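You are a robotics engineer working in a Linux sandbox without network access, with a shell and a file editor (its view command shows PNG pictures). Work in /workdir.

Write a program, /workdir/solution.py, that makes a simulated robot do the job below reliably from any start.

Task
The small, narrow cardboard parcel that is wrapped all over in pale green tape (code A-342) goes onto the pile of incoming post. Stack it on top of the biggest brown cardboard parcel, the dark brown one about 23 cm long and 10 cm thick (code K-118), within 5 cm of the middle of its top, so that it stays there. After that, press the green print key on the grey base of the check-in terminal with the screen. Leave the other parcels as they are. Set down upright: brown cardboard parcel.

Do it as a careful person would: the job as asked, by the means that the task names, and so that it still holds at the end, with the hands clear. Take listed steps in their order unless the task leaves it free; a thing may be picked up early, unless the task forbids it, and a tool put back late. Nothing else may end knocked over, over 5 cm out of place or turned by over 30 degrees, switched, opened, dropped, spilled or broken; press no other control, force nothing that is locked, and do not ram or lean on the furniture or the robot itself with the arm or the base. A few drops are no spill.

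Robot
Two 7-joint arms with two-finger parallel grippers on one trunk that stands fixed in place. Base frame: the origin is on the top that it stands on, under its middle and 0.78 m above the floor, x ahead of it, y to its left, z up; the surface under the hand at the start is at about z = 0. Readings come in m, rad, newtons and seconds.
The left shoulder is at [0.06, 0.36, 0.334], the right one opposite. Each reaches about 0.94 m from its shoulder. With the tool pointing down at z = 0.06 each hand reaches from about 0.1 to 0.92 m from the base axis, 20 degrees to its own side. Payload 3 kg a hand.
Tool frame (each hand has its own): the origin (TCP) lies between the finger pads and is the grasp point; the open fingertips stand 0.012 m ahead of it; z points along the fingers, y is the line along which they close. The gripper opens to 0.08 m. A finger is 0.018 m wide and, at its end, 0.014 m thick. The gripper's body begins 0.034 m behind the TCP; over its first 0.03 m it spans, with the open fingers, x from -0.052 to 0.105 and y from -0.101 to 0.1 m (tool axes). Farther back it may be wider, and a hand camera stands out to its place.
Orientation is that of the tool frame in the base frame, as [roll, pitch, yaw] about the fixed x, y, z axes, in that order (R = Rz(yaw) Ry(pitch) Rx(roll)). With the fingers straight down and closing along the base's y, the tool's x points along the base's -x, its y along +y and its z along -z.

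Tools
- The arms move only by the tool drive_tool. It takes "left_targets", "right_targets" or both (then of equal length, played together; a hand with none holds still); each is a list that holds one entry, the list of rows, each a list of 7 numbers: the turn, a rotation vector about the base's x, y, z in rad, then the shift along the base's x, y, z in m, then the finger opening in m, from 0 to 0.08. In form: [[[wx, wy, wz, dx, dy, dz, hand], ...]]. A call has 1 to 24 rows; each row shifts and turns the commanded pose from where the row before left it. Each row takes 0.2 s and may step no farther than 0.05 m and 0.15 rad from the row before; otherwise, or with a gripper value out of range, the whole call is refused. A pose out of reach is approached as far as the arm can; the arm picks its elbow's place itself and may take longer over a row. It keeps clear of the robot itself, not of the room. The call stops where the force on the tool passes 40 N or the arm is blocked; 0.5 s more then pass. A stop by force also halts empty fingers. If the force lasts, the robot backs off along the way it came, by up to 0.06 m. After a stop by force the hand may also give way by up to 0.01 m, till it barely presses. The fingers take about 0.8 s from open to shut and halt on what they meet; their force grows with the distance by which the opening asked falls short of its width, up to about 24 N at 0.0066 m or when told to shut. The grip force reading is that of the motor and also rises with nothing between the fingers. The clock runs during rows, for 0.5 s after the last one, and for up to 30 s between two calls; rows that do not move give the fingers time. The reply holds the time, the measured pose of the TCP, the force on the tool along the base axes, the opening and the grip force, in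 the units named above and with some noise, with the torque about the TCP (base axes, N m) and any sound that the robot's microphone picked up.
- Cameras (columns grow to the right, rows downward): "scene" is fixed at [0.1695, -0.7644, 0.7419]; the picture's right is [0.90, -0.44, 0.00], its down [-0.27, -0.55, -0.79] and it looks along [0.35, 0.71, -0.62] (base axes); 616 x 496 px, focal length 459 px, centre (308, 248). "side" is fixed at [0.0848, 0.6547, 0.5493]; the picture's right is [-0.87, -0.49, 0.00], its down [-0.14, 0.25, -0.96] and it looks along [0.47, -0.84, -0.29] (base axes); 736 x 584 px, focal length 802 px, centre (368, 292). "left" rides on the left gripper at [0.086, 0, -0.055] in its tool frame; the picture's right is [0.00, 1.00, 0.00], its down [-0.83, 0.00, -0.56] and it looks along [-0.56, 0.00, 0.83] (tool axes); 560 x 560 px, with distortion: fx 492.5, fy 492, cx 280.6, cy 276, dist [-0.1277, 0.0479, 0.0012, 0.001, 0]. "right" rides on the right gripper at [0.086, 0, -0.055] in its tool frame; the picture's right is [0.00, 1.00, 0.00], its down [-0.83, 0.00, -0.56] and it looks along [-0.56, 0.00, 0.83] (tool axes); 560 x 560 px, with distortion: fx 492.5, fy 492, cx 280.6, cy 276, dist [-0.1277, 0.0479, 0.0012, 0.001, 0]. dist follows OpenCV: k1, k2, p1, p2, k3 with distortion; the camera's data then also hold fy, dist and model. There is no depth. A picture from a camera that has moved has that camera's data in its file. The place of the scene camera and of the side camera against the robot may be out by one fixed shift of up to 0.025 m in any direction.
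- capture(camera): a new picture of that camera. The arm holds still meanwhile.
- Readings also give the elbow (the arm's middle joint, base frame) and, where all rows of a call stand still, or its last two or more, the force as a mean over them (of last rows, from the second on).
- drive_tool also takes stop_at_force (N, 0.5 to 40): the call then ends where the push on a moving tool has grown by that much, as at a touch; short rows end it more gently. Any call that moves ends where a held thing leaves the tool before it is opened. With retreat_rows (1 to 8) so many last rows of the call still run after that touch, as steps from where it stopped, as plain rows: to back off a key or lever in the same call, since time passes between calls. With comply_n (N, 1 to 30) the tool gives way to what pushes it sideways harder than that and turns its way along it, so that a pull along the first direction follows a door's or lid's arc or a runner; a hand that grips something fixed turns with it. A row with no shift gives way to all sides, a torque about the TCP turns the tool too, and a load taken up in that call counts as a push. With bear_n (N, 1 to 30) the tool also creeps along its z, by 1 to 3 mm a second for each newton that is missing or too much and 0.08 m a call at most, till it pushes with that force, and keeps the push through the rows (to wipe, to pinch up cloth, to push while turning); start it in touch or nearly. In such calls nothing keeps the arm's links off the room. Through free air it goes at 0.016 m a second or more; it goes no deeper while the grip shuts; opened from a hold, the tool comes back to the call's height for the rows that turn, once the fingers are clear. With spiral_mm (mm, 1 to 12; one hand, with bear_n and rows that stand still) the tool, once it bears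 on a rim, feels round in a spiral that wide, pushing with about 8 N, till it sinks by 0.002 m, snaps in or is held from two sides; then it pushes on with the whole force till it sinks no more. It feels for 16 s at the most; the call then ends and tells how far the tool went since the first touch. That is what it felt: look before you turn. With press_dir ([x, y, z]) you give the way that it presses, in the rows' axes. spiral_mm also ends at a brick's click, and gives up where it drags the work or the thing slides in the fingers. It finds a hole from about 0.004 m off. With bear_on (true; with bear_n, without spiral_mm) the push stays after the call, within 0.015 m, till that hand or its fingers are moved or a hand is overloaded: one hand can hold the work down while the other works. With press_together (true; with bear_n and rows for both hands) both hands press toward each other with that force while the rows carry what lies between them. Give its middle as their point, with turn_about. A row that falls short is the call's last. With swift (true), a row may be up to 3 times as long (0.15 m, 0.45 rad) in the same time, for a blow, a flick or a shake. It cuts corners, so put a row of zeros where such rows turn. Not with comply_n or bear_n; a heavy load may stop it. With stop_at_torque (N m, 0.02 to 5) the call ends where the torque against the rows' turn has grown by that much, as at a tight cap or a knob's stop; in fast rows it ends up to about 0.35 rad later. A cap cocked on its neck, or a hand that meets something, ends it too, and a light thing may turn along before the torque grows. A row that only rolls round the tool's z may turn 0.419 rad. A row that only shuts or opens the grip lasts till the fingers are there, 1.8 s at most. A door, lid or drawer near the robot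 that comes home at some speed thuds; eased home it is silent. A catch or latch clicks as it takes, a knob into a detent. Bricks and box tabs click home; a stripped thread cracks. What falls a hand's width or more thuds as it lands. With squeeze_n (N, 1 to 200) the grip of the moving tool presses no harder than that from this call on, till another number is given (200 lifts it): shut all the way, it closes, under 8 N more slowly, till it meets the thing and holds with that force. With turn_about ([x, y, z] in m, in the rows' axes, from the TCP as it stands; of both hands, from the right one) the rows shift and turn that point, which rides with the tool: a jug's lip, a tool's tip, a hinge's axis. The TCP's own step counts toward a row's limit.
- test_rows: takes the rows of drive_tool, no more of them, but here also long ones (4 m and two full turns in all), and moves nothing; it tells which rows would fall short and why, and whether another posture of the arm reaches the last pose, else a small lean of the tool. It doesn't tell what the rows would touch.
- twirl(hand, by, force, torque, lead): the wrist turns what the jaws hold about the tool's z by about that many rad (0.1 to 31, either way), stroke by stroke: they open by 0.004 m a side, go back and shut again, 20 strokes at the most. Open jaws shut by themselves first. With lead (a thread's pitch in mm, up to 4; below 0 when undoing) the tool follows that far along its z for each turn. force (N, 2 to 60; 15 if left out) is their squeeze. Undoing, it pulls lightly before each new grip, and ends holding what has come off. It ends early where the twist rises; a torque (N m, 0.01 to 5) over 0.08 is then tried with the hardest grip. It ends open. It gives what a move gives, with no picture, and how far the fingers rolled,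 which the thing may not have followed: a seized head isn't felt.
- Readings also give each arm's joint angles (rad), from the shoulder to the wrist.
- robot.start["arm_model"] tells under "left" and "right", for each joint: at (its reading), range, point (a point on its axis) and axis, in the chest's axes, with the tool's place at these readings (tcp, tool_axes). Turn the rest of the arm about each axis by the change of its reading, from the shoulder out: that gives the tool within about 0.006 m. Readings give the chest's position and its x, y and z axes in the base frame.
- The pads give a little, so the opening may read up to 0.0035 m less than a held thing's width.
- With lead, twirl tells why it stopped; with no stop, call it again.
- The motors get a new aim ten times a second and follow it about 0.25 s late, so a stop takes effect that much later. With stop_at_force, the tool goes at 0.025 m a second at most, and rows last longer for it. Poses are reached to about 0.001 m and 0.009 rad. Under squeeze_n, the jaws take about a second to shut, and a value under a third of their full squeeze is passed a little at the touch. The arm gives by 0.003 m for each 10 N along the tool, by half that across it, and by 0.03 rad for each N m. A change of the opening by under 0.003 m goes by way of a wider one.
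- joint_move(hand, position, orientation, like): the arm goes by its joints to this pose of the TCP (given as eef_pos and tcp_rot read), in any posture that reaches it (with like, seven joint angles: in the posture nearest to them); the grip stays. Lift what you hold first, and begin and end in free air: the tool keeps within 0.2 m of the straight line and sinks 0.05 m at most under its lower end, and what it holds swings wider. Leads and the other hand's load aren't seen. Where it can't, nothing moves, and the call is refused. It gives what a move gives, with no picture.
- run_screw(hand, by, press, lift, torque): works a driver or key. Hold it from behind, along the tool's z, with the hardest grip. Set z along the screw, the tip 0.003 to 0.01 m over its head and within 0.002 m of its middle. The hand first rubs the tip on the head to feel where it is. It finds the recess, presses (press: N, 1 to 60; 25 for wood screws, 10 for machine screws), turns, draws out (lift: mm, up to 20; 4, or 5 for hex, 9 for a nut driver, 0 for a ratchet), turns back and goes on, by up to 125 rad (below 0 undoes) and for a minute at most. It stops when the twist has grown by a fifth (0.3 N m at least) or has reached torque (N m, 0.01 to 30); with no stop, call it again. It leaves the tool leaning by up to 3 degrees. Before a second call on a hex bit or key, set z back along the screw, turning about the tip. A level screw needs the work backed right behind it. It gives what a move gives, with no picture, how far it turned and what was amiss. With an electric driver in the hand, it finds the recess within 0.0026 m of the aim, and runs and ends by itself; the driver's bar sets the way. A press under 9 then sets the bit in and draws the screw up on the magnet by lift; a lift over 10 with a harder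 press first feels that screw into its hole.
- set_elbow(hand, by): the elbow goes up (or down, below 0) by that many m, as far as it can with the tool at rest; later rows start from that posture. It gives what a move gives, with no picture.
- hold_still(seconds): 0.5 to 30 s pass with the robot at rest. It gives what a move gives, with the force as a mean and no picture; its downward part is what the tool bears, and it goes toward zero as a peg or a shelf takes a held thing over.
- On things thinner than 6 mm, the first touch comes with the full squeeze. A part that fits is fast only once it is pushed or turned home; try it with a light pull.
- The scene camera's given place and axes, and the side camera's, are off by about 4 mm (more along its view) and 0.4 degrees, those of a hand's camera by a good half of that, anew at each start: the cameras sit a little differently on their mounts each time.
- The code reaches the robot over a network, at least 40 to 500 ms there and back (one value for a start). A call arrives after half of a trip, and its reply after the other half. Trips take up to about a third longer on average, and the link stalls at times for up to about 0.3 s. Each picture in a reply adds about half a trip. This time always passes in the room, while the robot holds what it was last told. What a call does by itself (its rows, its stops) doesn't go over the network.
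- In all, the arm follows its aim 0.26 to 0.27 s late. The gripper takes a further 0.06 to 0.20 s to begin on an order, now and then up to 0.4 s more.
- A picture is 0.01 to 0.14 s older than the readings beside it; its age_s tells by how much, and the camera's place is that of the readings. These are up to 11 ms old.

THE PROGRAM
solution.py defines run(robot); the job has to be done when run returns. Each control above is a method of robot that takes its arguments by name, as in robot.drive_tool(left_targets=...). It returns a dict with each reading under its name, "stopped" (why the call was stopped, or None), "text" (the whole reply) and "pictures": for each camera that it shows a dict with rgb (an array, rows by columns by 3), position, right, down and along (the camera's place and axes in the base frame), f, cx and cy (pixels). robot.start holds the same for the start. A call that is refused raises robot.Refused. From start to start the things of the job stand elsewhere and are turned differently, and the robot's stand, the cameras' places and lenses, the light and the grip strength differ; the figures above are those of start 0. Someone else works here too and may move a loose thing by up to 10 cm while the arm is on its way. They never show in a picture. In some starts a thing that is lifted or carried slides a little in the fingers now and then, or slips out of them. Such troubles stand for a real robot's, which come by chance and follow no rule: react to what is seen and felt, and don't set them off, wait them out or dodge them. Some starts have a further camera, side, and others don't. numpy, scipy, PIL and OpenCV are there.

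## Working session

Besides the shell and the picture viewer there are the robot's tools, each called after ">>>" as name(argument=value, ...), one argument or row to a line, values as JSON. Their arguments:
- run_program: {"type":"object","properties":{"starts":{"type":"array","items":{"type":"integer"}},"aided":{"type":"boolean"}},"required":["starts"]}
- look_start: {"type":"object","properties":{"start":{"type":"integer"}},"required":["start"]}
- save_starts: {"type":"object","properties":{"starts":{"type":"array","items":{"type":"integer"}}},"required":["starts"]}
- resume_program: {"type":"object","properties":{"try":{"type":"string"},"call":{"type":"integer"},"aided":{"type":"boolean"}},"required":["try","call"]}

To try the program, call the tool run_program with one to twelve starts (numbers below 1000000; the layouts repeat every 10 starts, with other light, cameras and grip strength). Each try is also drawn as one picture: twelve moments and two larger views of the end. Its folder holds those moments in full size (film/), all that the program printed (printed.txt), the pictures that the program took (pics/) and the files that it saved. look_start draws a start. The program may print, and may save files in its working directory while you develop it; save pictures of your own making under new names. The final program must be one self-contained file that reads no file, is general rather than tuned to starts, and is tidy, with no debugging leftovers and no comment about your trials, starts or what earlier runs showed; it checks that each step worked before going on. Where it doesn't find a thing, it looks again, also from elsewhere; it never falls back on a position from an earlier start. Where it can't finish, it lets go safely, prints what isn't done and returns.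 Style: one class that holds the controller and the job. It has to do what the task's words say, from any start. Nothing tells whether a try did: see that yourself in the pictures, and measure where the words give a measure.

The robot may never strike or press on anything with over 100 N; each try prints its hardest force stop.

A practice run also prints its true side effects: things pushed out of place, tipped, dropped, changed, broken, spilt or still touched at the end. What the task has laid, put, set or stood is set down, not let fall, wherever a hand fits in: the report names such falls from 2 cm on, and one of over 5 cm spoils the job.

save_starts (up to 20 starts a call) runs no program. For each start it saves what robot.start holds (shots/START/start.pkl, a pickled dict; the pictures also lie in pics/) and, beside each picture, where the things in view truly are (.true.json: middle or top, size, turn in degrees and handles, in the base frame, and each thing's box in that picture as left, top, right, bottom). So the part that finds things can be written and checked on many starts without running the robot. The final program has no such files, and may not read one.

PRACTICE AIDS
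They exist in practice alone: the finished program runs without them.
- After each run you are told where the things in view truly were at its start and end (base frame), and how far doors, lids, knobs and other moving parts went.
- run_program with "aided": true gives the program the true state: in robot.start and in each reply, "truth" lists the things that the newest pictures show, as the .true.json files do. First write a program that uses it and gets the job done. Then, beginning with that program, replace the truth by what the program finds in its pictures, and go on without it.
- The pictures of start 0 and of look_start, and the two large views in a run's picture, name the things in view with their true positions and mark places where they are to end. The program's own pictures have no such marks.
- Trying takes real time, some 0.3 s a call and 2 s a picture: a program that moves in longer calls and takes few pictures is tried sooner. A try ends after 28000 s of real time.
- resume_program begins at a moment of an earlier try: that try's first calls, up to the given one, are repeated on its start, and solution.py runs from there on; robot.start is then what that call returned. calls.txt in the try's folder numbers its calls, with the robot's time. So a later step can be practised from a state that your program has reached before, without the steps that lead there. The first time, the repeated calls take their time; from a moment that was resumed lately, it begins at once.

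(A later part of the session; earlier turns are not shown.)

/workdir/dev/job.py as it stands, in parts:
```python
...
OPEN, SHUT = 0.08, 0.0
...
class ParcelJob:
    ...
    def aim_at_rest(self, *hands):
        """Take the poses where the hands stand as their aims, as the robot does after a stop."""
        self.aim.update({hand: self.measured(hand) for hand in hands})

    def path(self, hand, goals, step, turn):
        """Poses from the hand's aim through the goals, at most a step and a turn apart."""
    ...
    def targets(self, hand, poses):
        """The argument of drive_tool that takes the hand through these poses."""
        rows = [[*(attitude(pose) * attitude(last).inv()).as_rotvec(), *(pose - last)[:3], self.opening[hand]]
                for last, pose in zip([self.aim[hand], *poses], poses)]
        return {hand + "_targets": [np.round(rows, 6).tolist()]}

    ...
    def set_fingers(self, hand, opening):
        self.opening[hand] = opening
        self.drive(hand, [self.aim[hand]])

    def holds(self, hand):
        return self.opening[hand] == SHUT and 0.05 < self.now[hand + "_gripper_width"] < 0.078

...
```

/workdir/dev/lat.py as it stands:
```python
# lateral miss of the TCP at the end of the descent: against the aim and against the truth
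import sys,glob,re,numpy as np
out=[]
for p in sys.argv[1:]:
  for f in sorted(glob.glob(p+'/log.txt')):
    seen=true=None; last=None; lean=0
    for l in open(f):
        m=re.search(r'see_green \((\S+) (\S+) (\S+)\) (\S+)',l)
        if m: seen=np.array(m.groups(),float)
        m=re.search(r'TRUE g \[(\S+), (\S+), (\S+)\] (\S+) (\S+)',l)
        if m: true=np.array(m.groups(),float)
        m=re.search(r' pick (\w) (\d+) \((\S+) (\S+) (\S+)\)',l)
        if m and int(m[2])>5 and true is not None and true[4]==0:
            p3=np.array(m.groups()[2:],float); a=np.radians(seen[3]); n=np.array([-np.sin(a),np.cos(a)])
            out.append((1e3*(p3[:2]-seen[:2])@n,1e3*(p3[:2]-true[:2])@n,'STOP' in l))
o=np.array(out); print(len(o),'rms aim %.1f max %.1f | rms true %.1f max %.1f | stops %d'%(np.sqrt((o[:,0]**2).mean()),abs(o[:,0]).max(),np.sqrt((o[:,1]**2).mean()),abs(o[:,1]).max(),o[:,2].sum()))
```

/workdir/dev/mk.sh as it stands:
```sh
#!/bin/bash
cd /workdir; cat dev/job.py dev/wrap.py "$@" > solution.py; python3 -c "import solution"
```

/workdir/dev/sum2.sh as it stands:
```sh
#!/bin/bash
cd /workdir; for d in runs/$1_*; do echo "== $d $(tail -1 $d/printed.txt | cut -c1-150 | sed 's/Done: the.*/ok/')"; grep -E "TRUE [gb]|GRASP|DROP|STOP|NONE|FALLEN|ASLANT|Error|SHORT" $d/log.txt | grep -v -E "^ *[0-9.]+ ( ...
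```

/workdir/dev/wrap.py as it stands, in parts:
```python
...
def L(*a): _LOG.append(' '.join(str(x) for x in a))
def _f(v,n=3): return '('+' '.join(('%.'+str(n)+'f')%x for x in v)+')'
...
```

>>> run_program(
  starts=[100,101,108,110,111,118,120,121,128,102,104,105],
  aided=true,
)

```text
start 100: the program ran to its end; ended at 140 s after 102 calls; force stops 0; side effects: none; picture: runs/025_start100/film.png
truly, at the start (base frame, m): cardboard parcel middle [0.32, -0.404, 0.036], turned -75.0 degrees; cardboard parcel middle [0.607, 0.177, 0.196], turned -105.0 degrees; print key middle [0.532, -0.195, 0.049], slid to -0.0 (shut 0.0, open 0.003); large padded mailer middle [0.584, 0.204, 0.122], turned -95.0 degrees; padded mailer middle [0.609, 0.172, 0.118], turned -95.0 degrees; dark mailing bag middle [0.52, 0.256, 0.087], turned -74.0 degrees
truly, at the end (base frame, m): cardboard parcel middle [0.606, 0.174, 0.273], turned -105.0 degrees; cardboard parcel middle [0.607, 0.177, 0.196], turned -105.0 degrees; print key middle [0.532, -0.195, 0.049], slid to -0.0 (shut 0.0, open 0.003); large padded mailer middle [0.584, 0.204, 0.122], turned -95.0 degrees; padded mailer middle [0.609, 0.172, 0.118], turned -95.0 degrees; dark mailing bag middle [0.52, 0.256, 0.087], turned -74.0 degrees
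truly, parts that move: print key slides from 0 (shut) to 3 (open) mm: -0 at the start, -0 to 3 on the way, -0 at the end; mode dial turns from -40 (shut) to 40 (open) degrees: -40 at the start, -40 to -40 on the way, -40 at the end; undo key slides from 0 (shut) to 3 (open) mm: -0 at the start, -0 to -0 on the way, -0 at the end; feed key slides from 0 (shut) to 3 (open) mm: -0 at the start, -0 to -0 on the way, -0 at the end; printer lid turns from 0 (shut) to 105 (open) degrees: -0 at the start, -0 to -0 on the way, -0 at the end; terminal power switch turns from -12 (shut) to 12 (open) degrees: 12 at the start, 12 to 12 on the way, 12 at the end
Done: the green parcel stands on the brown one and the print key was pressed.

start 101: the program ran to its end; ended at 114 s after 125 calls; force stops 0; side effects: none; picture: runs/025_start101/film.png
truly, at the start (base frame, m): cardboard parcel middle [0.234, -0.271, 0.036], turned -159.0 degrees; cardboard parcel middle [0.607, 0.227, 0.196], turned -105.0 degrees; print key middle [0.532, -0.145, 0.049], slid to -0.0 (shut 0.0, open 0.003); large padded mailer middle [0.584, 0.254, 0.122], turned -95.0 degrees; padded mailer middle [0.609, 0.222, 0.118], turned -95.0 degrees; parcel terminal plug middle [0.77, -0.38, 0.16], turned -90.0 degrees; printer lid middle [0.639, -0.47, 0.085], turned to -0.0 degrees (shut 0.0, open 105.0); feed key middle [0.555, -0.5, 0.08], slid to -0.0 (shut 0.0, open 0.003); dark mailing bag middle [0.52, 0.306, 0.087], turned -74.0 degrees; label printer plug middle [0.77, -0.62, 0.16], turned -90.0 degrees
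truly, at the end (base frame, m): cardboard parcel middle [0.601, 0.222, 0.273], turned -105.0 degrees; cardboard parcel middle [0.607, 0.227, 0.196], turned -106.0 degrees; print key middle [0.532, -0.145, 0.049], slid to -0.0 (shut 0.0, open 0.003); large padded mailer middle [0.584, 0.254, 0.122], turned -95.0 degrees; padded mailer middle [0.609, 0.222, 0.118], turned -95.0 degrees; dark mailing bag middle [0.52, 0.306, 0.087], turned -74.0 degrees
truly, parts that move: print key slides from 0 (shut) to 3 (open) mm: -0 at the start, -0 to 3 on the way, -0 at the end; printer lid turns from 0 (shut) to 105 (open) degrees: -0 at the start, -0 to -0 on the way, -0 at the end; feed key slides from 0 (shut) to 3 (open) mm: -0 at the start, -0 to -0 on the way, -0 at the end; mode dial turns from -40 (shut) to 40 (open) degrees: -40 at the start, -40 to -40 on the way, -40 at the end; undo key slides from 0 (shut) to 3 (open) mm: -0 at the start, -0 to -0 on the way, -0 at the end; terminal power switch turns from -12 (shut) to 12 (open) degrees: 12 at the start, 12 to 12 on the way, 12 at the end
Done: the green parcel stands on the brown one and the print key was pressed.

start 108: the program ran to its end; ended at 138 s after 147 calls; force stops 0; side effects: none; picture: runs/025_start108/film.png
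truly, at the start (base frame, m): cardboard parcel middle [0.216, -0.212, 0.036], turned -166.0 degrees; cardboard parcel middle [0.607, 0.277, 0.196], turned -105.0 degrees; print key middle [0.532, -0.095, 0.049], slid to -0.0 (shut 0.0, open 0.003); large padded mailer middle [0.584, 0.304, 0.122], turned -95.0 degrees; padded mailer middle [0.609, 0.272, 0.118], turned -95.0 degrees; parcel terminal plug middle [0.77, -0.33, 0.16], turned -90.0 degrees; mode dial middle [0.548, -0.212, 0.054], turned to -40.0 degrees (shut -40.0, open 40.0); undo key middle [0.532, -0.142, 0.049], slid to -0.0 (shut 0.0, open 0.003); dark mailing bag middle [0.52, 0.356, 0.087], turned -74.0 degrees; scanner plug middle [0.635, -0.035, 0.069], turned -90.0 degrees; cardboard parcel middle [0.702, 0.165, 0.056], turned -86.0 degrees; terminal power switch middle [0.536, -0.03, 0.048], turned to 12.0 degrees (shut -12.0, open 12.0); printer lid middle [0.639, -0.42, 0.085], turned to -0.0 degrees (shut 0.0, open 105.0); cardboard parcel middle [0.702, 0.405, 0.056], turned -98.0 degrees; cardboard parcel middle [0.589, 0.356, 0.035], turned -76.0 degrees; feed key middle [0.555, -0.45, 0.08], slid to -0.0 (shut 0.0, open 0.003)
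truly, at the end (base frame, m): cardboard parcel middle [0.607, 0.276, 0.273], turned -105.0 degrees; cardboard parcel middle [0.607, 0.277, 0.196], turned -105.0 degrees; print key middle [0.532, -0.095, 0.049], slid to -0.0 (shut 0.0, open 0.003); large padded mailer middle [0.584, 0.304, 0.122], turned -95.0 degrees; padded mailer middle [0.609, 0.272, 0.118], turned -95.0 degrees; dark mailing bag middle [0.52, 0.356, 0.087], turned -74.0 degrees; rubber stamp middle [0.31, -0.86, 0.129], turned -80.0 degrees
truly, parts that move: print key slides from 0 (shut) to 3 (open) mm: -0 at the start, -0 to 3 on the way, -0 at the end; mode dial turns from -40 (shut) to 40 (open) degrees: -40 at the start, -40 to -40 on the way, -40 at the end; undo key slides from 0 (shut) to 3 (open) mm: -0 at the start, -0 to -0 on the way, -0 at the end; terminal power switch turns from -12 (shut) to 12 (open) degrees: 12 at the start, 12 to 12 on the way, 12 at the end; printer lid turns from 0 (shut) to 105 (open) degrees: -0 at the start, -0 to -0 on the way, -0 at the end; feed key slides from 0 (shut) to 3 (open) mm: -0 at the start, -0 to -0 on the way, -0 at the end; parcel scale tare button slides from 0 (shut) to 2 (open) mm: -0 at the start, -0 to -0 on the way, -0 at the end
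Done: the green parcel stands on the brown one and the print key was pressed.

start 110: the program ran to its end; ended at 148 s after 104 calls; force stops 0; side effects: none; picture: runs/025_start110/film.png
truly, at the start (base frame, m): cardboard parcel middle [0.32, -0.404, 0.036], turned -75.0 degrees; cardboard parcel middle [0.607, 0.177, 0.196], turned -105.0 degrees; print key middle [0.532, -0.195, 0.049], slid to -0.0 (shut 0.0, open 0.003); large padded mailer middle [0.584, 0.204, 0.122], turned -95.0 degrees; padded mailer middle [0.609, 0.172, 0.118], turned -95.0 degrees; parcel terminal plug middle [0.77, -0.43, 0.16], turned -90.0 degrees; dark mailing bag middle [0.52, 0.256, 0.087], turned -74.0 degrees; scanner plug middle [0.635, -0.135, 0.069], turned -90.0 degrees; printer lid middle [0.639, -0.52, 0.085], turned to -0.0 degrees (shut 0.0, open 105.0); terminal power switch middle [0.536, -0.13, 0.048], turned to 12.0 degrees (shut -12.0, open 12.0); cardboard parcel middle [0.702, 0.065, 0.056], turned -86.0 degrees; feed key middle [0.555, -0.55, 0.08], slid to -0.0 (shut 0.0, open 0.003)
truly, at the end (base frame, m): cardboard parcel middle [0.606, 0.175, 0.273], turned -105.0 degrees; cardboard parcel middle [0.607, 0.177, 0.196], turned -105.0 degrees; print key middle [0.532, -0.195, 0.049], slid to -0.0 (shut 0.0, open 0.003); large padded mailer middle [0.584, 0.204, 0.122], turned -95.0 degrees; padded mailer middle [0.609, 0.172, 0.118], turned -95.0 degrees; dark mailing bag middle [0.52, 0.256, 0.087], turned -74.0 degrees
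truly, parts that move: print key slides from 0 (shut) to 3 (open) mm: -0 at the start, -0 to 3 on the way, -0 at the end; printer lid turns from 0 (shut) to 105 (open) degrees: -0 at the start, -0 to -0 on the way, -0 at the end; terminal power switch turns from -12 (shut) to 12 (open) degrees: 12 at the start, 12 to 12 on the way, 12 at the end; feed key slides from 0 (shut) to 3 (open) mm: -0 at the start, -0 to -0 on the way, -0 at the end; mode dial turns from -40 (shut) to 40 (open) degrees: -40 at the start, -40 to -40 on the way, -40 at the end; undo key slides from 0 (shut) to 3 (open) mm: -0 at the start, -0 to -0 on the way, -0 at the end
Done: the green parcel stands on the brown one and the print key was pressed.

start 111: the program ran to its end; ended at 166 s after 215 calls; force stops 0; side effects: none; picture: runs/025_start111/film.png
truly, at the start (base frame, m): cardboard parcel middle [0.234, -0.271, 0.036], turned -159.0 degrees; cardboard parcel middle [0.607, 0.227, 0.196], turned -105.0 degrees; print key middle [0.532, -0.145, 0.049], slid to -0.0 (shut 0.0, open 0.003); large padded mailer middle [0.584, 0.254, 0.122], turned -95.0 degrees; padded mailer middle [0.609, 0.222, 0.118], turned -95.0 degrees; parcel terminal plug middle [0.77, -0.38, 0.16], turned -90.0 degrees
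truly, at the end (base frame, m): cardboard parcel middle [0.609, 0.225, 0.273], turned -105.0 degrees; cardboard parcel middle [0.607, 0.227, 0.196], turned -105.0 degrees; print key middle [0.532, -0.145, 0.049], slid to -0.0 (shut 0.0, open 0.003); large padded mailer middle [0.584, 0.254, 0.122], turned -95.0 degrees; padded mailer middle [0.609, 0.222, 0.118], turned -95.0 degrees; dark mailing bag middle [0.52, 0.306, 0.087], turned -74.0 degrees; rubber stamp middle [0.31, -0.91, 0.129], turned -80.0 degrees
truly, parts that move: print key slides from 0 (shut) to 3 (open) mm: -0 at the start, -0 to 3 on the way, -0 at the end; mode dial turns from -40 (shut) to 40 (open) degrees: -40 at the start, -40 to -40 on the way, -40 at the end; undo key slides from 0 (shut) to 3 (open) mm: -0 at the start, -0 to -0 on the way, -0 at the end; terminal power switch turns from -12 (shut) to 12 (open) degrees: 12 at the start, 12 to 12 on the way, 12 at the end; feed key slides from 0 (shut) to 3 (open) mm: -0 at the start, -0 to -0 on the way, -0 at the end; printer lid turns from 0 (shut) to 105 (open) degrees: -0 at the start, -0 to -0 on the way, -0 at the end
Done: the green parcel stands on the brown one and the print key was pressed.

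start 118: the program ran to its end; ended at 96 s after 56 calls; force stops 0; side effects: none; picture: runs/025_start118/film.png
truly, at the start (base frame, m): cardboard parcel middle [0.216, -0.212, 0.036], turned -166.0 degrees; cardboard parcel middle [0.607, 0.277, 0.196], turned -105.0 degrees; print key middle [0.532, -0.095, 0.049], slid to -0.0 (shut 0.0, open 0.003); parcel terminal plug middle [0.77, -0.33, 0.16], turned -90.0 degrees; large padded mailer middle [0.584, 0.304, 0.122], turned -95.0 degrees; padded mailer middle [0.609, 0.272, 0.118], turned -95.0 degrees; mode dial middle [0.548, -0.212, 0.054], turned to -40.0 degrees (shut -40.0, open 40.0); undo key middle [0.532, -0.142, 0.049], slid to -0.0 (shut 0.0, open 0.003); scanner plug middle [0.635, -0.035, 0.069], turned -90.0 degrees; terminal power switch middle [0.536, -0.03, 0.048], turned to 12.0 degrees (shut -12.0, open 12.0); printer lid middle [0.639, -0.42, 0.085], turned to -0.0 degrees (shut 0.0, open 105.0); dark mailing bag middle [0.52, 0.356, 0.087], turned -74.0 degrees
truly, at the end (base frame, m): cardboard parcel middle [0.603, 0.277, 0.274], turned -106.0 degrees; cardboard parcel middle [0.607, 0.277, 0.196], turned -106.0 degrees; print key middle [0.532, -0.095, 0.049], slid to -0.0 (shut 0.0, open 0.003); large padded mailer middle [0.584, 0.304, 0.122], turned -95.0 degrees; padded mailer middle [0.609, 0.272, 0.118], turned -95.0 degrees; rubber stamp middle [0.31, -0.86, 0.129], turned -80.0 degrees; dark mailing bag middle [0.52, 0.356, 0.087], turned -74.0 degrees
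truly, parts that move: print key slides from 0 (shut) to 3 (open) mm: -0 at the start, -0 to 3 on the way, -0 at the end; mode dial turns from -40 (shut) to 40 (open) degrees: -40 at the start, -40 to -40 on the way, -40 at the end; undo key slides from 0 (shut) to 3 (open) mm: -0 at the start, -0 to -0 on the way, -0 at the end; terminal power switch turns from -12 (shut) to 12 (open) degrees: 12 at the start, 12 to 12 on the way, 12 at the end; printer lid turns from 0 (shut) to 105 (open) degrees: -0 at the start, -0 to -0 on the way, -0 at the end; feed key slides from 0 (shut) to 3 (open) mm: -0 at the start, -0 to -0 on the way, -0 at the end
Done: the green parcel stands on the brown one and the print key was pressed.

start 120: the program ran to its end; ended at 142 s after 119 calls; force stops 0; side effects: none; picture: runs/025_start120/film.png
truly, at the start (base frame, m): cardboard parcel middle [0.32, -0.404, 0.036], turned -75.0 degrees; cardboard parcel middle [0.607, 0.177, 0.196], turned -105.0 degrees; print key middle [0.532, -0.195, 0.049], slid to -0.0 (shut 0.0, open 0.003); feed key middle [0.555, -0.55, 0.08], slid to -0.0 (shut 0.0, open 0.003); mode dial middle [0.548, -0.312, 0.054], turned to -40.0 degrees (shut -40.0, open 40.0); parcel terminal plug middle [0.77, -0.43, 0.16], turned -90.0 degrees; printer lid middle [0.639, -0.52, 0.085], turned to -0.0 degrees (shut 0.0, open 105.0); undo key middle [0.532, -0.242, 0.049], slid to -0.0 (shut 0.0, open 0.003); label printer middle [0.61, -0.52, 0.039], turned -90.0 degrees; label roll middle [0.64, -0.52, 0.038], turned 0.0 degrees
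truly, at the end (base frame, m): cardboard parcel middle [0.603, 0.18, 0.274], turned -105.0 degrees; cardboard parcel middle [0.607, 0.177, 0.196], turned -105.0 degrees; print key middle [0.532, -0.195, 0.049], slid to -0.0 (shut 0.0, open 0.003); large padded mailer middle [0.584, 0.204, 0.122], turned -95.0 degrees; padded mailer middle [0.609, 0.172, 0.118], turned -95.0 degrees; dark mailing bag middle [0.52, 0.256, 0.087], turned -74.0 degrees
truly, parts that move: print key slides from 0 (shut) to 3 (open) mm: -0 at the start, -0 to 3 on the way, -0 at the end; feed key slides from 0 (shut) to 3 (open) mm: -0 at the start, -0 to -0 on the way, -0 at the end; mode dial turns from -40 (shut) to 40 (open) degrees: -40 at the start, -40 to -40 on the way, -40 at the end; printer lid turns from 0 (shut) to 105 (open) degrees: -0 at the start, -0 to -0 on the way, -0 at the end; undo key slides from 0 (shut) to 3 (open) mm: -0 at the start, -0 to -0 on the way, -0 at the end; terminal power switch turns from -12 (shut) to 12 (open) degrees: 12 at the start, 12 to 12 on the way, 12 at the end; parcel scale tare button slides from 0 (shut) to 2 (open) mm: -0 at the start, -0 to -0 on the way, -0 at the end
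Done: the green parcel stands on the brown one and the print key was pressed.

start 121: the program ran to its end; ended at 176 s after 134 calls; force stops 0; side effects: none; picture: runs/025_start121/film.png
truly, at the start (base frame, m): cardboard parcel middle [0.234, -0.271, 0.036], turned -159.0 degrees; cardboard parcel middle [0.607, 0.227, 0.196], turned -105.0 degrees; print key middle [0.532, -0.145, 0.049], slid to -0.0 (shut 0.0, open 0.003); large padded mailer middle [0.584, 0.254, 0.122], turned -95.0 degrees; padded mailer middle [0.609, 0.222, 0.118], turned -95.0 degrees; dark mailing bag middle [0.52, 0.306, 0.087], turned -74.0 degrees; mode dial middle [0.548, -0.262, 0.054], turned to -40.0 degrees (shut -40.0, open 40.0); cardboard parcel middle [0.702, 0.115, 0.056], turned -86.0 degrees; undo key middle [0.532, -0.192, 0.049], slid to -0.0 (shut 0.0, open 0.003); cardboard parcel middle [0.589, 0.306, 0.035], turned -76.0 degrees; feed key middle [0.555, -0.5, 0.08], slid to -0.0 (shut 0.0, open 0.003); cardboard parcel middle [0.702, 0.355, 0.056], turned -98.0 degrees; parcel terminal plug middle [0.77, -0.38, 0.16], turned -90.0 degrees; printer lid middle [0.639, -0.47, 0.085], turned to -0.0 degrees (shut 0.0, open 105.0); cardboard parcel middle [0.442, 0.318, 0.04], turned -65.0 degrees; padded mailer middle [0.446, 0.21, 0.007], turned -118.0 degrees
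truly, at the end (base frame, m): cardboard parcel middle [0.603, 0.225, 0.273], turned -105.0 degrees; cardboard parcel middle [0.607, 0.227, 0.196], turned -105.0 degrees; print key middle [0.532, -0.145, 0.049], slid to -0.0 (shut 0.0, open 0.003); large padded mailer middle [0.584, 0.254, 0.122], turned -95.0 degrees; padded mailer middle [0.609, 0.222, 0.118], turned -95.0 degrees; dark mailing bag middle [0.52, 0.306, 0.087], turned -74.0 degrees
truly, parts that move: print key slides from 0 (shut) to 3 (open) mm: -0 at the start, -0 to 3 on the way, -0 at the end; mode dial turns from -40 (shut) to 40 (open) degrees: -40 at the start, -40 to -40 on the way, -40 at the end; undo key slides from 0 (shut) to 3 (open) mm: -0 at the start, -0 to -0 on the way, -0 at the end; feed key slides from 0 (shut) to 3 (open) mm: -0 at the start, -0 to -0 on the way, -0 at the end; printer lid turns from 0 (shut) to 105 (open) degrees: -0 at the start, -0 to -0 on the way, -0 at the end; terminal power switch turns from -12 (shut) to 12 (open) degrees: 12 at the start, 12 to 12 on the way, 12 at the end
Done: the green parcel stands on the brown one and the print key was pressed.

start 128: the program ran to its end; ended at 99 s after 56 calls; force stops 0; side effects: none; picture: runs/025_start128/film.png
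truly, at the start (base frame, m): cardboard parcel middle [0.216, -0.212, 0.036], turned -166.0 degrees; cardboard parcel middle [0.607, 0.277, 0.196], turned -105.0 degrees; print key middle [0.532, -0.095, 0.049], slid to -0.0 (shut 0.0, open 0.003); large padded mailer middle [0.584, 0.304, 0.122], turned -95.0 degrees; padded mailer middle [0.609, 0.272, 0.118], turned -95.0 degrees; dark mailing bag middle [0.52, 0.356, 0.087], turned -74.0 degrees; cardboard parcel middle [0.702, 0.165, 0.056], turned -86.0 degrees
truly, at the end (base frame, m): cardboard parcel middle [0.605, 0.274, 0.273], turned -105.0 degrees; cardboard parcel middle [0.607, 0.277, 0.196], turned -105.0 degrees; print key middle [0.532, -0.095, 0.049], slid to -0.0 (shut 0.0, open 0.003); large padded mailer middle [0.584, 0.304, 0.122], turned -95.0 degrees; padded mailer middle [0.609, 0.272, 0.118], turned -95.0 degrees; dark mailing bag middle [0.52, 0.356, 0.087], turned -74.0 degrees; rubber stamp middle [0.31, -0.86, 0.129], turned -80.0 degrees
truly, parts that move: print key slides from 0 (shut) to 3 (open) mm: -0 at the start, -0 to 3 on the way, -0 at the end; feed key slides from 0 (shut) to 3 (open) mm: -0 at the start, -0 to -0 on the way, -0 at the end; mode dial turns from -40 (shut) to 40 (open) degrees: -40 at the start, -40 to -40 on the way, -40 at the end; terminal power switch turns from -12 (shut) to 12 (open) degrees: 12 at the start, 12 to 12 on the way, 12 at the end; undo key slides from 0 (shut) to 3 (open) mm: -0 at the start, -0 to -0 on the way, -0 at the end; printer lid turns from 0 (shut) to 105 (open) degrees: -0 at the start, -0 to -0 on the way, -0 at the end
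Done: the green parcel stands on the brown one and the print key was pressed.

start 102: the program ran to its end; ended at 122 s after 69 calls; force stops 0; side effects: none; picture: runs/025_start102/film.png
truly, at the start (base frame, m): cardboard parcel middle [0.26, -0.291, 0.036], turned 102.0 degrees; cardboard parcel middle [0.607, 0.227, 0.196], turned -105.0 degrees; print key middle [0.532, -0.145, 0.049], slid to -0.0 (shut 0.0, open 0.003); large padded mailer middle [0.584, 0.254, 0.122], turned -95.0 degrees; padded mailer middle [0.609, 0.222, 0.118], turned -95.0 degrees; parcel terminal plug middle [0.77, -0.38, 0.16], turned -90.0 degrees; dark mailing bag middle [0.52, 0.306, 0.087], turned -74.0 degrees
truly, at the end (base frame, m): cardboard parcel middle [0.604, 0.229, 0.274], turned -105.0 degrees; cardboard parcel middle [0.607, 0.227, 0.196], turned -105.0 degrees; print key middle [0.532, -0.145, 0.049], slid to -0.0 (shut 0.0, open 0.003); large padded mailer middle [0.584, 0.254, 0.122], turned -95.0 degrees; padded mailer middle [0.609, 0.222, 0.118], turned -95.0 degrees; dark mailing bag middle [0.52, 0.306, 0.087], turned -74.0 degrees
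truly, parts that move: print key slides from 0 (shut) to 3 (open) mm: -0 at the start, -0 to 3 on the way, -0 at the end; mode dial turns from -40 (shut) to 40 (open) degrees: -40 at the start, -40 to -40 on the way, -40 at the end; undo key slides from 0 (shut) to 3 (open) mm: -0 at the start, -0 to -0 on the way, -0 at the end; terminal power switch turns from -12 (shut) to 12 (open) degrees: 12 at the start, 12 to 12 on the way, 12 at the end; feed key slides from 0 (shut) to 3 (open) mm: -0 at the start, -0 to -0 on the way, -0 at the end; printer lid turns from 0 (shut) to 105 (open) degrees: -0 at the start, -0 to -0 on the way, -0 at the end; parcel scale tare button slides from 0 (shut) to 2 (open) mm: -0 at the start, -0 to -0 on the way, -0 at the end
Done: the green parcel stands on the brown one and the print key was pressed.

start 104: the program ran to its end; ended at 88 s after 62 calls; force stops 0; side effects: none; picture: runs/025_start104/film.png
truly, at the start (base frame, m): cardboard parcel middle [0.34, -0.271, 0.036], turned -141.0 degrees; cardboard parcel middle [0.607, 0.227, 0.196], turned -105.0 degrees; print key middle [0.532, -0.145, 0.049], slid to -0.0 (shut 0.0, open 0.003); large padded mailer middle [0.584, 0.254, 0.122], turned -95.0 degrees; padded mailer middle [0.609, 0.222, 0.118], turned -95.0 degrees; mode dial middle [0.548, -0.262, 0.054], turned to -40.0 degrees (shut -40.0, open 40.0); parcel terminal plug middle [0.77, -0.38, 0.16], turned -90.0 degrees; undo key middle [0.532, -0.192, 0.049], slid to -0.0 (shut 0.0, open 0.003); dark mailing bag middle [0.52, 0.306, 0.087], turned -74.0 degrees; feed key middle [0.555, -0.5, 0.08], slid to -0.0 (shut 0.0, open 0.003); printer lid middle [0.639, -0.47, 0.085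], turned to -0.0 degrees (shut 0.0, open 105.0); cardboard parcel middle [0.702, 0.115, 0.056], turned -86.0 degrees; scanner plug middle [0.635, -0.085, 0.069], turned -90.0 degrees; terminal power switch middle [0.536, -0.08, 0.048], turned to 12.0 degrees (shut -12.0, open 12.0); label printer middle [0.61, -0.47, 0.039], turned -90.0 degrees
truly, at the end (base frame, m): cardboard parcel middle [0.605, 0.224, 0.273], turned -106.0 degrees; cardboard parcel middle [0.607, 0.227, 0.196], turned -105.0 degrees; print key middle [0.532, -0.145, 0.049], slid to -0.0 (shut 0.0, open 0.003); large padded mailer middle [0.584, 0.254, 0.122], turned -95.0 degrees; padded mailer middle [0.609, 0.222, 0.118], turned -95.0 degrees; dark mailing bag middle [0.52, 0.306, 0.087], turned -74.0 degrees
truly, parts that move: print key slides from 0 (shut) to 3 (open) mm: -0 at the start, -0 to 3 on the way, -0 at the end; mode dial turns from -40 (shut) to 40 (open) degrees: -40 at the start, -40 to -40 on the way, -40 at the end; undo key slides from 0 (shut) to 3 (open) mm: -0 at the start, -0 to -0 on the way, -0 at the end; feed key slides from 0 (shut) to 3 (open) mm: -0 at the start, -0 to -0 on the way, -0 at the end; printer lid turns from 0 (shut) to 105 (open) degrees: -0 at the start, -0 to -0 on the way, -0 at the end; terminal power switch turns from -12 (shut) to 12 (open) degrees: 12 at the start, 12 to 12 on the way, 12 at the end
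Done: the green parcel stands on the brown one and the print key was pressed.

start 105: the program ran to its end; ended at 113 s after 72 calls; force stops 0; side effects: none; picture: runs/025_start105/film.png
truly, at the start (base frame, m): cardboard parcel middle [0.313, -0.379, 0.036], turned -157.0 degrees; cardboard parcel middle [0.607, 0.227, 0.196], turned -105.0 degrees; print key middle [0.532, -0.145, 0.049], slid to -0.0 (shut 0.0, open 0.003); parcel terminal plug middle [0.77, -0.38, 0.16], turned -90.0 degrees; large padded mailer middle [0.584, 0.254, 0.122], turned -95.0 degrees; padded mailer middle [0.609, 0.222, 0.118], turned -95.0 degrees; printer lid middle [0.639, -0.47, 0.085], turned to -0.0 degrees (shut 0.0, open 105.0); feed key middle [0.555, -0.5, 0.08], slid to -0.0 (shut 0.0, open 0.003); mode dial middle [0.548, -0.262, 0.054], turned to -40.0 degrees (shut -40.0, open 40.0); dark mailing bag middle [0.52, 0.306, 0.087], turned -74.0 degrees; undo key middle [0.532, -0.192, 0.049], slid to -0.0 (shut 0.0, open 0.003); label printer plug middle [0.77, -0.62, 0.16], turned -90.0 degrees; label printer middle [0.61, -0.47, 0.039], turned -90.0 degrees; parcel terminal cord middle [0.733, -0.366, 0.04]; cardboard parcel middle [0.702, 0.115, 0.056], turned -86.0 degrees
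truly, at the end (base frame, m): cardboard parcel middle [0.601, 0.224, 0.273], turned -106.0 degrees; cardboard parcel middle [0.607, 0.227, 0.196], turned -105.0 degrees; print key middle [0.532, -0.145, 0.049], slid to -0.0 (shut 0.0, open 0.003); large padded mailer middle [0.584, 0.254, 0.122], turned -95.0 degrees; padded mailer middle [0.609, 0.222, 0.118], turned -95.0 degrees; dark mailing bag middle [0.52, 0.306, 0.087], turned -74.0 degrees
truly, parts that move: print key slides from 0 (shut) to 3 (open) mm: -0 at the start, -0 to 3 on the way, -0 at the end; printer lid turns from 0 (shut) to 105 (open) degrees: -0 at the start, -0 to -0 on the way, -0 at the end; feed key slides from 0 (shut) to 3 (open) mm: -0 at the start, -0 to -0 on the way, -0 at the end; mode dial turns from -40 (shut) to 40 (open) degrees: -40 at the start, -40 to -40 on the way, -40 at the end; undo key slides from 0 (shut) to 3 (open) mm: -0 at the start, -0 to -0 on the way, -0 at the end; terminal power switch turns from -12 (shut) to 12 (open) degrees: 12 at the start, 12 to 12 on the way, 12 at the end
Done: the green parcel stands on the brown one and the print key was pressed.
```

```bash
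cd /workdir; dev/sum2.sh 025 120 | grep -v -E "TRUE b \[0.607|^ *TRUE g \[0.6"; python3 dev/lat.py 'runs/025_*'
```

```text
== runs/025_start100 ok
 TRUE g [0.32, -0.404, 0.036] -75.0 0
 GRASP {'right', 0.27, -0.3, 0.0, 0.0, 4.66}
 SHORT of (0.320 -0.240 0.018 0.267 -0.300 0.000) at (0.319 -0.240 0.053 0.267 -0.304 -0.004) 
 TRUE g [0.32, -0.24, 0.036] -75.0 0
 GRASP {'left', 0.27, 0.0, 0.0, 1.0, 0.43}
 67.1 put_on_pile l 4 (0.322 -0.240 0.125) w 0.0001 miss (2 0 0 -4 2 -2) STOP  4 (left hand): the held thing left the to
 SHORT of (0.320 -0.241 0.125 0.276 0.000 0.000) at (0.322 -0.240 0.125 0.272 0.002 -0.002) 
 TRUE g [0.324, -0.248, 0.036] -74.0 0
 GRASP {'left', 0.29, 0.0, 0.0, 1.0, 0.44}
== runs/025_start101 ok
 TRUE g [0.234, -0.271, 0.036] -159.0 0
 GRASP {'left', -1.2, 0.3, -0.05, 0.0, 7.52}
 SHORT of (0.302 -0.193 0.018 -1.199 0.300 0.000) at (0.302 -0.195 0.054 -1.196 0.302 0.004) 
 TRUE g [0.323, -0.248, 0.036] -158.0 0
 GRASP {'left', -1.19, 0.0, 0.0, 1.0, 0.01}
== runs/025_start102 ok
 TRUE g [0.26, -0.291, 0.036] 102.0 0
 GRASP {'left', -2.93, 0.0, 0.0, 1.0, 0.5}
 38.5 put_on_pile l 4 (0.262 -0.292 0.125) w 0.0000 miss (0 0 -1 1 -0 -0) STOP  4 (left hand): the held thing left the t
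 SHORT of (0.261 -0.293 0.126 -2.918 0.000 0.000) at (0.262 -0.292 0.125 -2.918 -0.000 -0.000) 
 GRASP {'left', -2.91, 0.0, 0.0, 1.0, 0.49}
== runs/025_start104 ok
 TRUE g [0.34, -0.271, 0.036] -141.0 0
 GRASP {'left', -0.88, 0.0, 0.0, 1.0, 0.08}
 TRUE g [0.297, -0.239, 0.036] -141.0 0
 GRASP {'left', -0.88, 0.0, 0.0, 1.0, 0.1}
== runs/025_start105 ok
 TRUE g [0.313, -0.379, 0.036] -157.0 0
 GRASP {'left', -1.17, 0.0, 0.0, 1.0, 0.02}
 35.1 put_on_pile l 20 (0.334 -0.190 0.241) w 0.0000 heard: thud miss (-134 -272 -88 -413 10 7) STOP  10 (left hand): th
 SHORT of (0.605 0.226 0.324 -0.262 0.000 0.000) at (0.334 -0.190 0.241 -1.159 0.010 0.007) 
 TRUE g [0.322, -0.287, 0.036] -156.0 0
 GRASP {'left', -1.14, 0.0, 0.0, 1.0, 0.02}
== runs/025_start108 ok
 TRUE g [0.216, -0.212, 0.036] -166.0 0
 GRASP {'left', -1.32, 0.0, 0.0, 1.0, 0.96}
 TRUE g [0.183, -0.255, 0.036] -163.0 0
 GRASP {'left', -1.27, 0.3, -0.05, 0.0, 9.11}
 SHORT of (0.305 -0.192 0.018 -1.272 0.300 0.000) at (0.303 -0.192 0.053 -1.272 0.302 0.002) 
 TRUE g [0.32, -0.245, 0.036] -162.0 0
 GRASP {'left', -1.25, 0.0, 0.0, 1.0, 0.03}
== runs/025_start110 ok
 TRUE g [0.32, -0.404, 0.036] -75.0 0
 GRASP {'right', 0.27, 0.0, 0.03, 0.0, 4.13}
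 SHORT of (0.346 -0.395 0.105 0.281 0.000 0.000) at (0.319 -0.402 0.190 0.276 -0.000 -0.004) ["right hand out of reach, 
 GRASP {'right', 0.28, -0.3, 0.0, 0.0, 4.67}
 SHORT of (0.320 -0.240 0.018 0.282 -0.300 0.000) at (0.321 -0.240 0.052 0.281 -0.300 0.002) 
 TRUE g [0.317, -0.241, 0.036] -74.0 0
 GRASP {'left', 0.29, 0.0, 0.0, 1.0, 0.44}
== runs/025_start111 ok
 TRUE g [0.234, -0.271, 0.036] -159.0 0
 GRASP {'left', -1.2, 0.3, -0.05, 0.0, 7.52}
 TRUE g [0.181, -0.259, 0.036] -159.0 0
 GRASP {'left', -1.2, 0.5, -0.05, 0.0, 9.42}
 SHORT of (0.302 -0.193 0.083 -1.197 0.500 0.000) at (0.244 -0.197 0.107 -1.180 0.499 0.002) ['left hand out of reach, a
 SHORT of (0.244 -0.197 0.023 -1.180 0.499 0.002) at (0.243 -0.196 0.058 -1.180 0.501 0.004) 
 TRUE g [0.266, -0.255, 0.036] -159.0 0
 GRASP {'left', -1.18, 0.3, 0.0, 1.0, 1.56}
== runs/025_start118 ok
 TRUE g [0.216, -0.212, 0.036] -166.0 0
 GRASP {'left', -1.32, 0.0, 0.0, 1.0, 0.96}
== runs/025_start120 ok
 TRUE g [0.32, -0.404, 0.036] -75.0 0
 GRASP {'right', 0.28, -0.3, 0.0, 0.0, 4.67}
 TRUE g [0.308, -0.455, 0.036] -76.0 0
 GRASP {'right', 0.25, 0.0, 0.05, 0.0, 5.82}
 SHORT of (0.368 -0.227 0.010 0.255 0.000 0.000) at (0.369 -0.227 0.046 0.254 -0.000 0.002) 
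 TRUE g [0.325, -0.239, 0.036] -76.0 0
 GRASP {'left', 0.26, 0.0, 0.0, 1.0, 0.43}
 76.5 put_on_pile l 5 (0.320 -0.238 0.126) w 0.0001 miss (0 -1 -0 -1 3 2) STOP  5 (left hand): the held thing left the t
 SHORT of (0.320 -0.237 0.126 0.266 0.000 0.000) at (0.320 -0.238 0.126 0.266 0.003 0.002) 
 GRASP {'left', 0.28, 0.0, 0.0, 1.0, 0.43}
== runs/025_start121 ok
 TRUE g [0.234, -0.271, 0.036] -159.0 0
 GRASP {'left', -1.2, 0.3, -0.05, 0.0, 7.21}
 SHORT of (0.302 -0.193 0.018 -1.198 0.300 0.000) at (0.302 -0.194 0.055 -1.198 0.304 0.002) 
 TRUE g [0.322, -0.247, 0.036] -159.0 0
 GRASP {'left', -1.19, 0.0, 0.0, 1.0, 0.01}
 89.2 put_on_pile l 4 (0.321 -0.244 0.127) w 0.0001 miss (-0 1 -0 -2 -4 1) STOP  4 (left hand): the held thing left the 
 SHORT of (0.321 -0.245 0.127 -1.196 0.000 0.000) at (0.321 -0.244 0.127 -1.199 -0.004 0.001) 
 GRASP {'left', -1.19, 0.0, 0.0, 1.0, 0.01}
== runs/025_start128 ok
 TRUE g [0.216, -0.212, 0.036] -166.0 0
 GRASP {'left', -1.31, 0.0, 0.0, 1.0, 0.64}
24 rms aim 1.1 max 2.2 | rms true 2.1 max 5.5 | stops 0
```

```bash
cd /workdir; grep -n -E "left the tool|withdraw|find_green" runs/016_start20/log.txt | cut -c1-110 | head -8; grep -v test_rows runs/016_start20/calls.txt | sed -n 28,56p | tr '\n' ';'
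```

```text
30:  look r find_green #6
45: 52.6 withdraw r 3 (0.289 -0.413 0.101) w 0.0799 F (0.4 -1.3 -0.6) T (0.01 0.01 0.04) q (0.7 -0.4 -1.1 3.0 
46: 54.1 withdraw r 4 (0.306 -0.406 0.157) w 0.0799 F (-0.6 0.8 -0.1) T (0.01 -0.02 0.00) q (0.7 -0.6 -0.9 2.9
47: 55.3 withdraw r 2 (0.295 -0.409 0.222) w 0.0799 F (-0.8 0.0 -0.2) T (0.03 0.02 -0.01) q (0.6 -0.9 -0.8 2.9
48:  look r find_green #9
68: 87.2 withdraw r 5 (0.349 -0.233 0.113) w 0.0803 F (0.3 -0.1 0.6) T (0.01 0.04 0.01) q (1.4 0.1 -1.0 2.6 0.
69: 88.3 withdraw r 2 (0.350 -0.233 0.177) w 0.0803 F (0.4 -0.4 -0.2) T (0.03 -0.01 0.00) q (1.4 -0.2 -1.0 2.6
70:  look r find_green #12
60 52.6 s drive_tool;61 54.1 s drive_tool;62 55.3 s drive_tool;63 55.5 s capture;64 58.1 s drive_tool;65 61.0 s drive_tool;84 67.6 s drive_tool;85 69.9 s drive_tool;86 70.1 s capture;87 71.6 s drive_tool;88 71.8 s capture;89 73.0 s drive_tool;90 76.1 s drive_tool;91 77.7 s drive_tool;92 79.1 s drive_tool;93 82.0 s drive_tool;94 84.3 s drive_tool;95 85.4 s drive_tool;96 87.2 s drive_tool;97 88.3 s drive_tool;98 88.4 s capture;99 91.2 s drive_tool;100 94.1 s drive_tool;102 96.8 s drive_tool;103 99.2 s drive_tool;104 99.4 s capture;105 101.1 s drive_tool;106 101.3 s capture;107 102.5 s drive_tool;
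```

```bash
cd /workdir; sed -n 78,100p runs/016_start20/log.txt | sed -E "s/ F \(.*q \([^)]*\)//" | cut -c1-150; grep -v test_rows runs/016_start20/calls.txt | sed -n 56,72p | tr '\n' ';'
```

```text
  look l close_in #13
  see_green (0.325 -0.241 0.072) 16 misfit 0.8 fill 1.00 ERR along 0.6 lat -2.2 z 0.1 yaw 0.2
101.1 close_in l 3 (0.331 -0.239 0.102) w 0.0803 
  look l close_in #14
  see_green (0.327 -0.241 0.071) 16 misfit 1.0 fill 1.00 ERR along 2.7 lat -2.5 z -0.3 yaw -0.0
102.5 pick l 1 (0.332 -0.240 0.098) w 0.0803 
105.4 pick l 11 (0.331 -0.241 0.044) w 0.0803 
107.0 set_fingers l 1 (0.331 -0.241 0.044) w 0.0668 
108.7 put_on_pile l 5 (0.329 -0.239 0.123) w 0.0668 
111.0 put_on_pile l 20 (0.345 -0.109 0.260) w 0.0000 heard: thud STOP stopped in row 8 (left hand): the held thing left the tool; the commanded pose i
  SHORT of (0.606 0.175 0.319 -0.260 0.000) at (0.345 -0.109 0.260 0.276 0.009) 
112.3 withdraw l 3 (0.345 -0.109 0.297) w 0.0000 
114.0 set_fingers l 1 (0.345 -0.109 0.297) w 0.0801 
115.6 withdraw l 4 (0.346 -0.109 0.357) w 0.0801 
116.7 withdraw l 2 (0.315 -0.117 0.417) w 0.0801 
  look l find_green #15
  TRUE g [0.311, -0.106, 0.038] -152.0 90
  see_green NONE
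119.7 park l 10 (0.419 0.251 0.499) w 0.0801 
123.0 look_around r 13 (0.419 -0.302 0.467) w 0.0803 
  look r look_around #16
  see_green NONE
125.1 look_around r 5 (0.341 -0.141 0.500) w 0.0803 
107 102.5 s drive_tool;108 105.4 s drive_tool;109 107.0 s drive_tool;110 108.7 s drive_tool;111 111.0 s drive_tool;112 112.3 s drive_tool;113 114.0 s drive_tool;114 115.6 s drive_tool;115 116.7 s drive_tool;116 116.9 s capture;117 119.7 s drive_tool;118 123.0 s drive_tool;119 123.2 s capture;120 125.1 s drive_tool;121 125.3 s capture;122 128.7 s drive_tool;123 128.9 s capture;
```

```bash
cd /workdir; cat > dev/res.py <<'E'

class Dev2(Dev):
    def work(s):
        s.last_place=np.array([.345,-.109,.26]); super().work()
Dev=Dev2
E
dev/mk.sh dev/res.py
```

```text
(no output)
```

>>> resume_program(
  try="016_start20",
  call=115,
  aided=true,
)

```text
start 20: the program ran to its end; ended at 246 s after 84 calls; force stops 0; side effects: none; picture: runs/026_start20/film.png
truly, at the start (base frame, m): cardboard parcel middle [0.32, -0.404, 0.036], turned -75.0 degrees; cardboard parcel middle [0.607, 0.177, 0.196], turned -105.0 degrees; print key middle [0.532, -0.195, 0.049], slid to -0.0 (shut 0.0, open 0.003); large padded mailer middle [0.584, 0.204, 0.122], turned -95.0 degrees; padded mailer middle [0.609, 0.172, 0.118], turned -95.0 degrees; mode dial middle [0.548, -0.312, 0.054], turned to -40.0 degrees (shut -40.0, open 40.0)
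truly, at the end (base frame, m): cardboard parcel middle [0.604, 0.174, 0.273], turned -105.0 degrees; cardboard parcel middle [0.607, 0.177, 0.196], turned -105.0 degrees; print key middle [0.532, -0.195, 0.049], slid to -0.0 (shut 0.0, open 0.003); large padded mailer middle [0.584, 0.204, 0.122], turned -95.0 degrees; padded mailer middle [0.609, 0.172, 0.118], turned -95.0 degrees; dark mailing bag middle [0.52, 0.256, 0.087], turned -74.0 degrees
truly, parts that move: print key slides from 0 (shut) to 3 (open) mm: -0 at the start, -0 to 2.9 on the way, -0 at the end; mode dial turns from -40 (shut) to 40 (open) degrees: -40 at the start, -40 to -40 on the way, -40 at the end; undo key slides from 0 (shut) to 3 (open) mm: -0 at the start, -0 to -0 on the way, -0 at the end; feed key slides from 0 (shut) to 3 (open) mm: -0 at the start, -0 to -0 on the way, -0 at the end; printer lid turns from 0 (shut) to 105 (open) degrees: -0 at the start, -0 to -0 on the way, -0 at the end; terminal power switch turns from -12 (shut) to 12 (open) degrees: 12 at the start, 12 to 12 on the way, 12 at the end
Done: the green parcel stands on the brown one and the print key was pressed.
```

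```bash
cd /workdir; dev/sum2.sh 026 140
```

```text
== runs/026_start20 ok
 TRUE g [0.378, -0.264, 0.034] 103.0 90
 TRUE b [0.607, 0.177, 0.196] -105.0 3
 see_green (0.376 -0.265 0.069) 12 0.8 FALLEN E -1.5 -1.4 -0.8
 GRASP {'left', 0.21, 0.0, 0.0, 1.0, 0.39}
 see_green (0.381 -0.265 0.068) 192 0.7 FALLEN E -2.9 1.3 -1.6
 see_green (0.381 -0.264 0.067) 192 0.7 FALLEN E -3.2 0.8 -2.0
 146.5 put_on_desk l 5 (0.379 -0.263 0.105) w 0.0000 miss (-3 1 -0 -2 -3 2) STOP  5 (left hand): the held thing left the tool
 SHORT of (0.381 -0.264 0.105 0.212 0.000 0.000) at (0.379 -0.263 0.105 0.211 -0.003 0.002) 
 TRUE g [0.38, -0.264, 0.034] -76.0 90
 see_green (0.382 -0.266 0.068) 192 0.7 FALLEN E -1.5 1.8 -1.2
 GRASP {'left', 0.2, 0.0, 0.0, 1.0, 0.39}
 see_green (0.382 -0.265 0.068) 192 0.8 FALLEN E -1.6 1.5 -1.8
 see_green (0.383 -0.265 0.067) 192 0.8 FALLEN E -2.4 1.4 -2.0
 SHORT of (0.320 -0.240 0.024 -0.358 0.000 -0.900) at (0.320 -0.240 0.062 -0.356 -0.002 -0.900) 
 TRUE g [0.325, -0.219, 0.036] -110.0 0
 GRASP {'left', -0.37, 0.0, 0.0, 1.0, 0.23}
 TRUE g [0.604, 0.174, 0.273] -105.0 3
```

View /workdir/runs/026_start20/film.png

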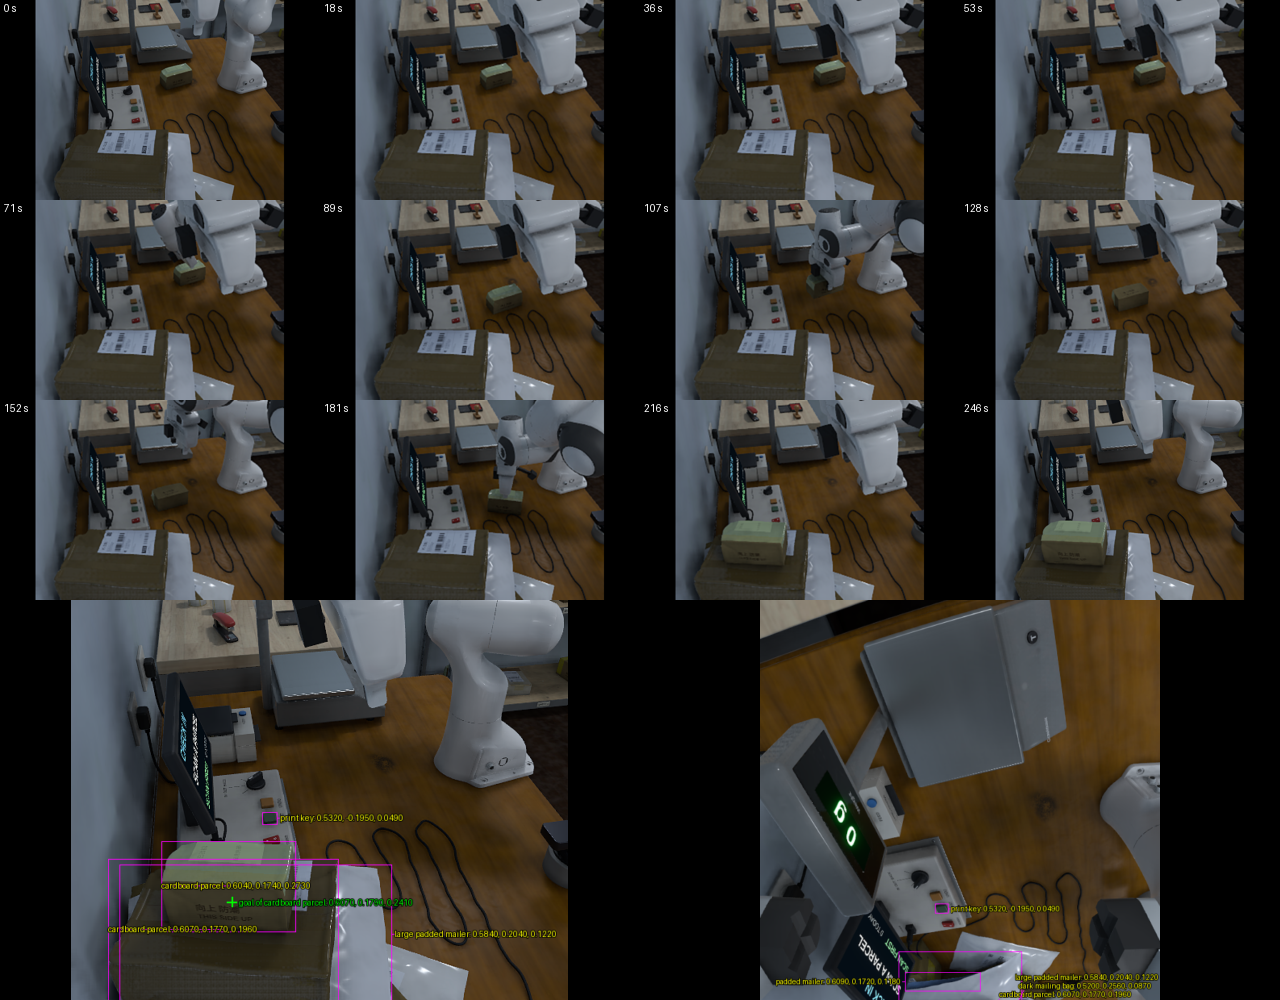

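```bash
cd /workdir; cat > dev/drop.py <<'E'

# experiment: let the parcel go somewhere along the carry, to practise the recovery
DROPS,LO,HI=3,0.2,0.62
class Dev2(Dev):
    def work(s):
        s.left=DROPS; s.rng=np.random.default_rng(int(abs(s.now['left_eef_pos'][0]*1e4)+s.robot.start['pictures']['left']['rgb'].sum()%1000)); Dev1.work(s)
    def move(s,hand,*g,**k):
        if _sys._getframe(1).f_code.co_name=='put_on_pile' and len(g)==2 and s.left and s.holds(hand):
            s.left-=1
            poses=s.path(hand,g,k['step'],.11); d=np.cumsum([norm((b-a)[:3]) for a,b in zip([s.aim[hand],*poses],poses)])
            n=int(np.searchsorted(d,d[-1]*s.rng.uniform(LO,HI)))+1; poses=poses[:n+2]
            if len(poses)>20: Dev1.move(s,hand,*poses[:-15],step=.05); poses=poses[-15:]
            if not s.holds(hand): return False
            t=s.targets(hand,poses)
            for r in t[hand+'_targets'][0][-4:]: r[6]=0.08
            s.now=s.robot.drive_tool(**t); s.aim[hand]=poses[-1]; s.aim_at_rest(hand); s.set_fingers(hand,SHUT); L('  DROP at',_f(poses[-3]))
            return False
        return Dev1.move(s,hand,*g,**k)
Dev1=Dev; Dev=Dev2
E
dev/mk.sh dev/drop.py
```

```text
(no output)
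```

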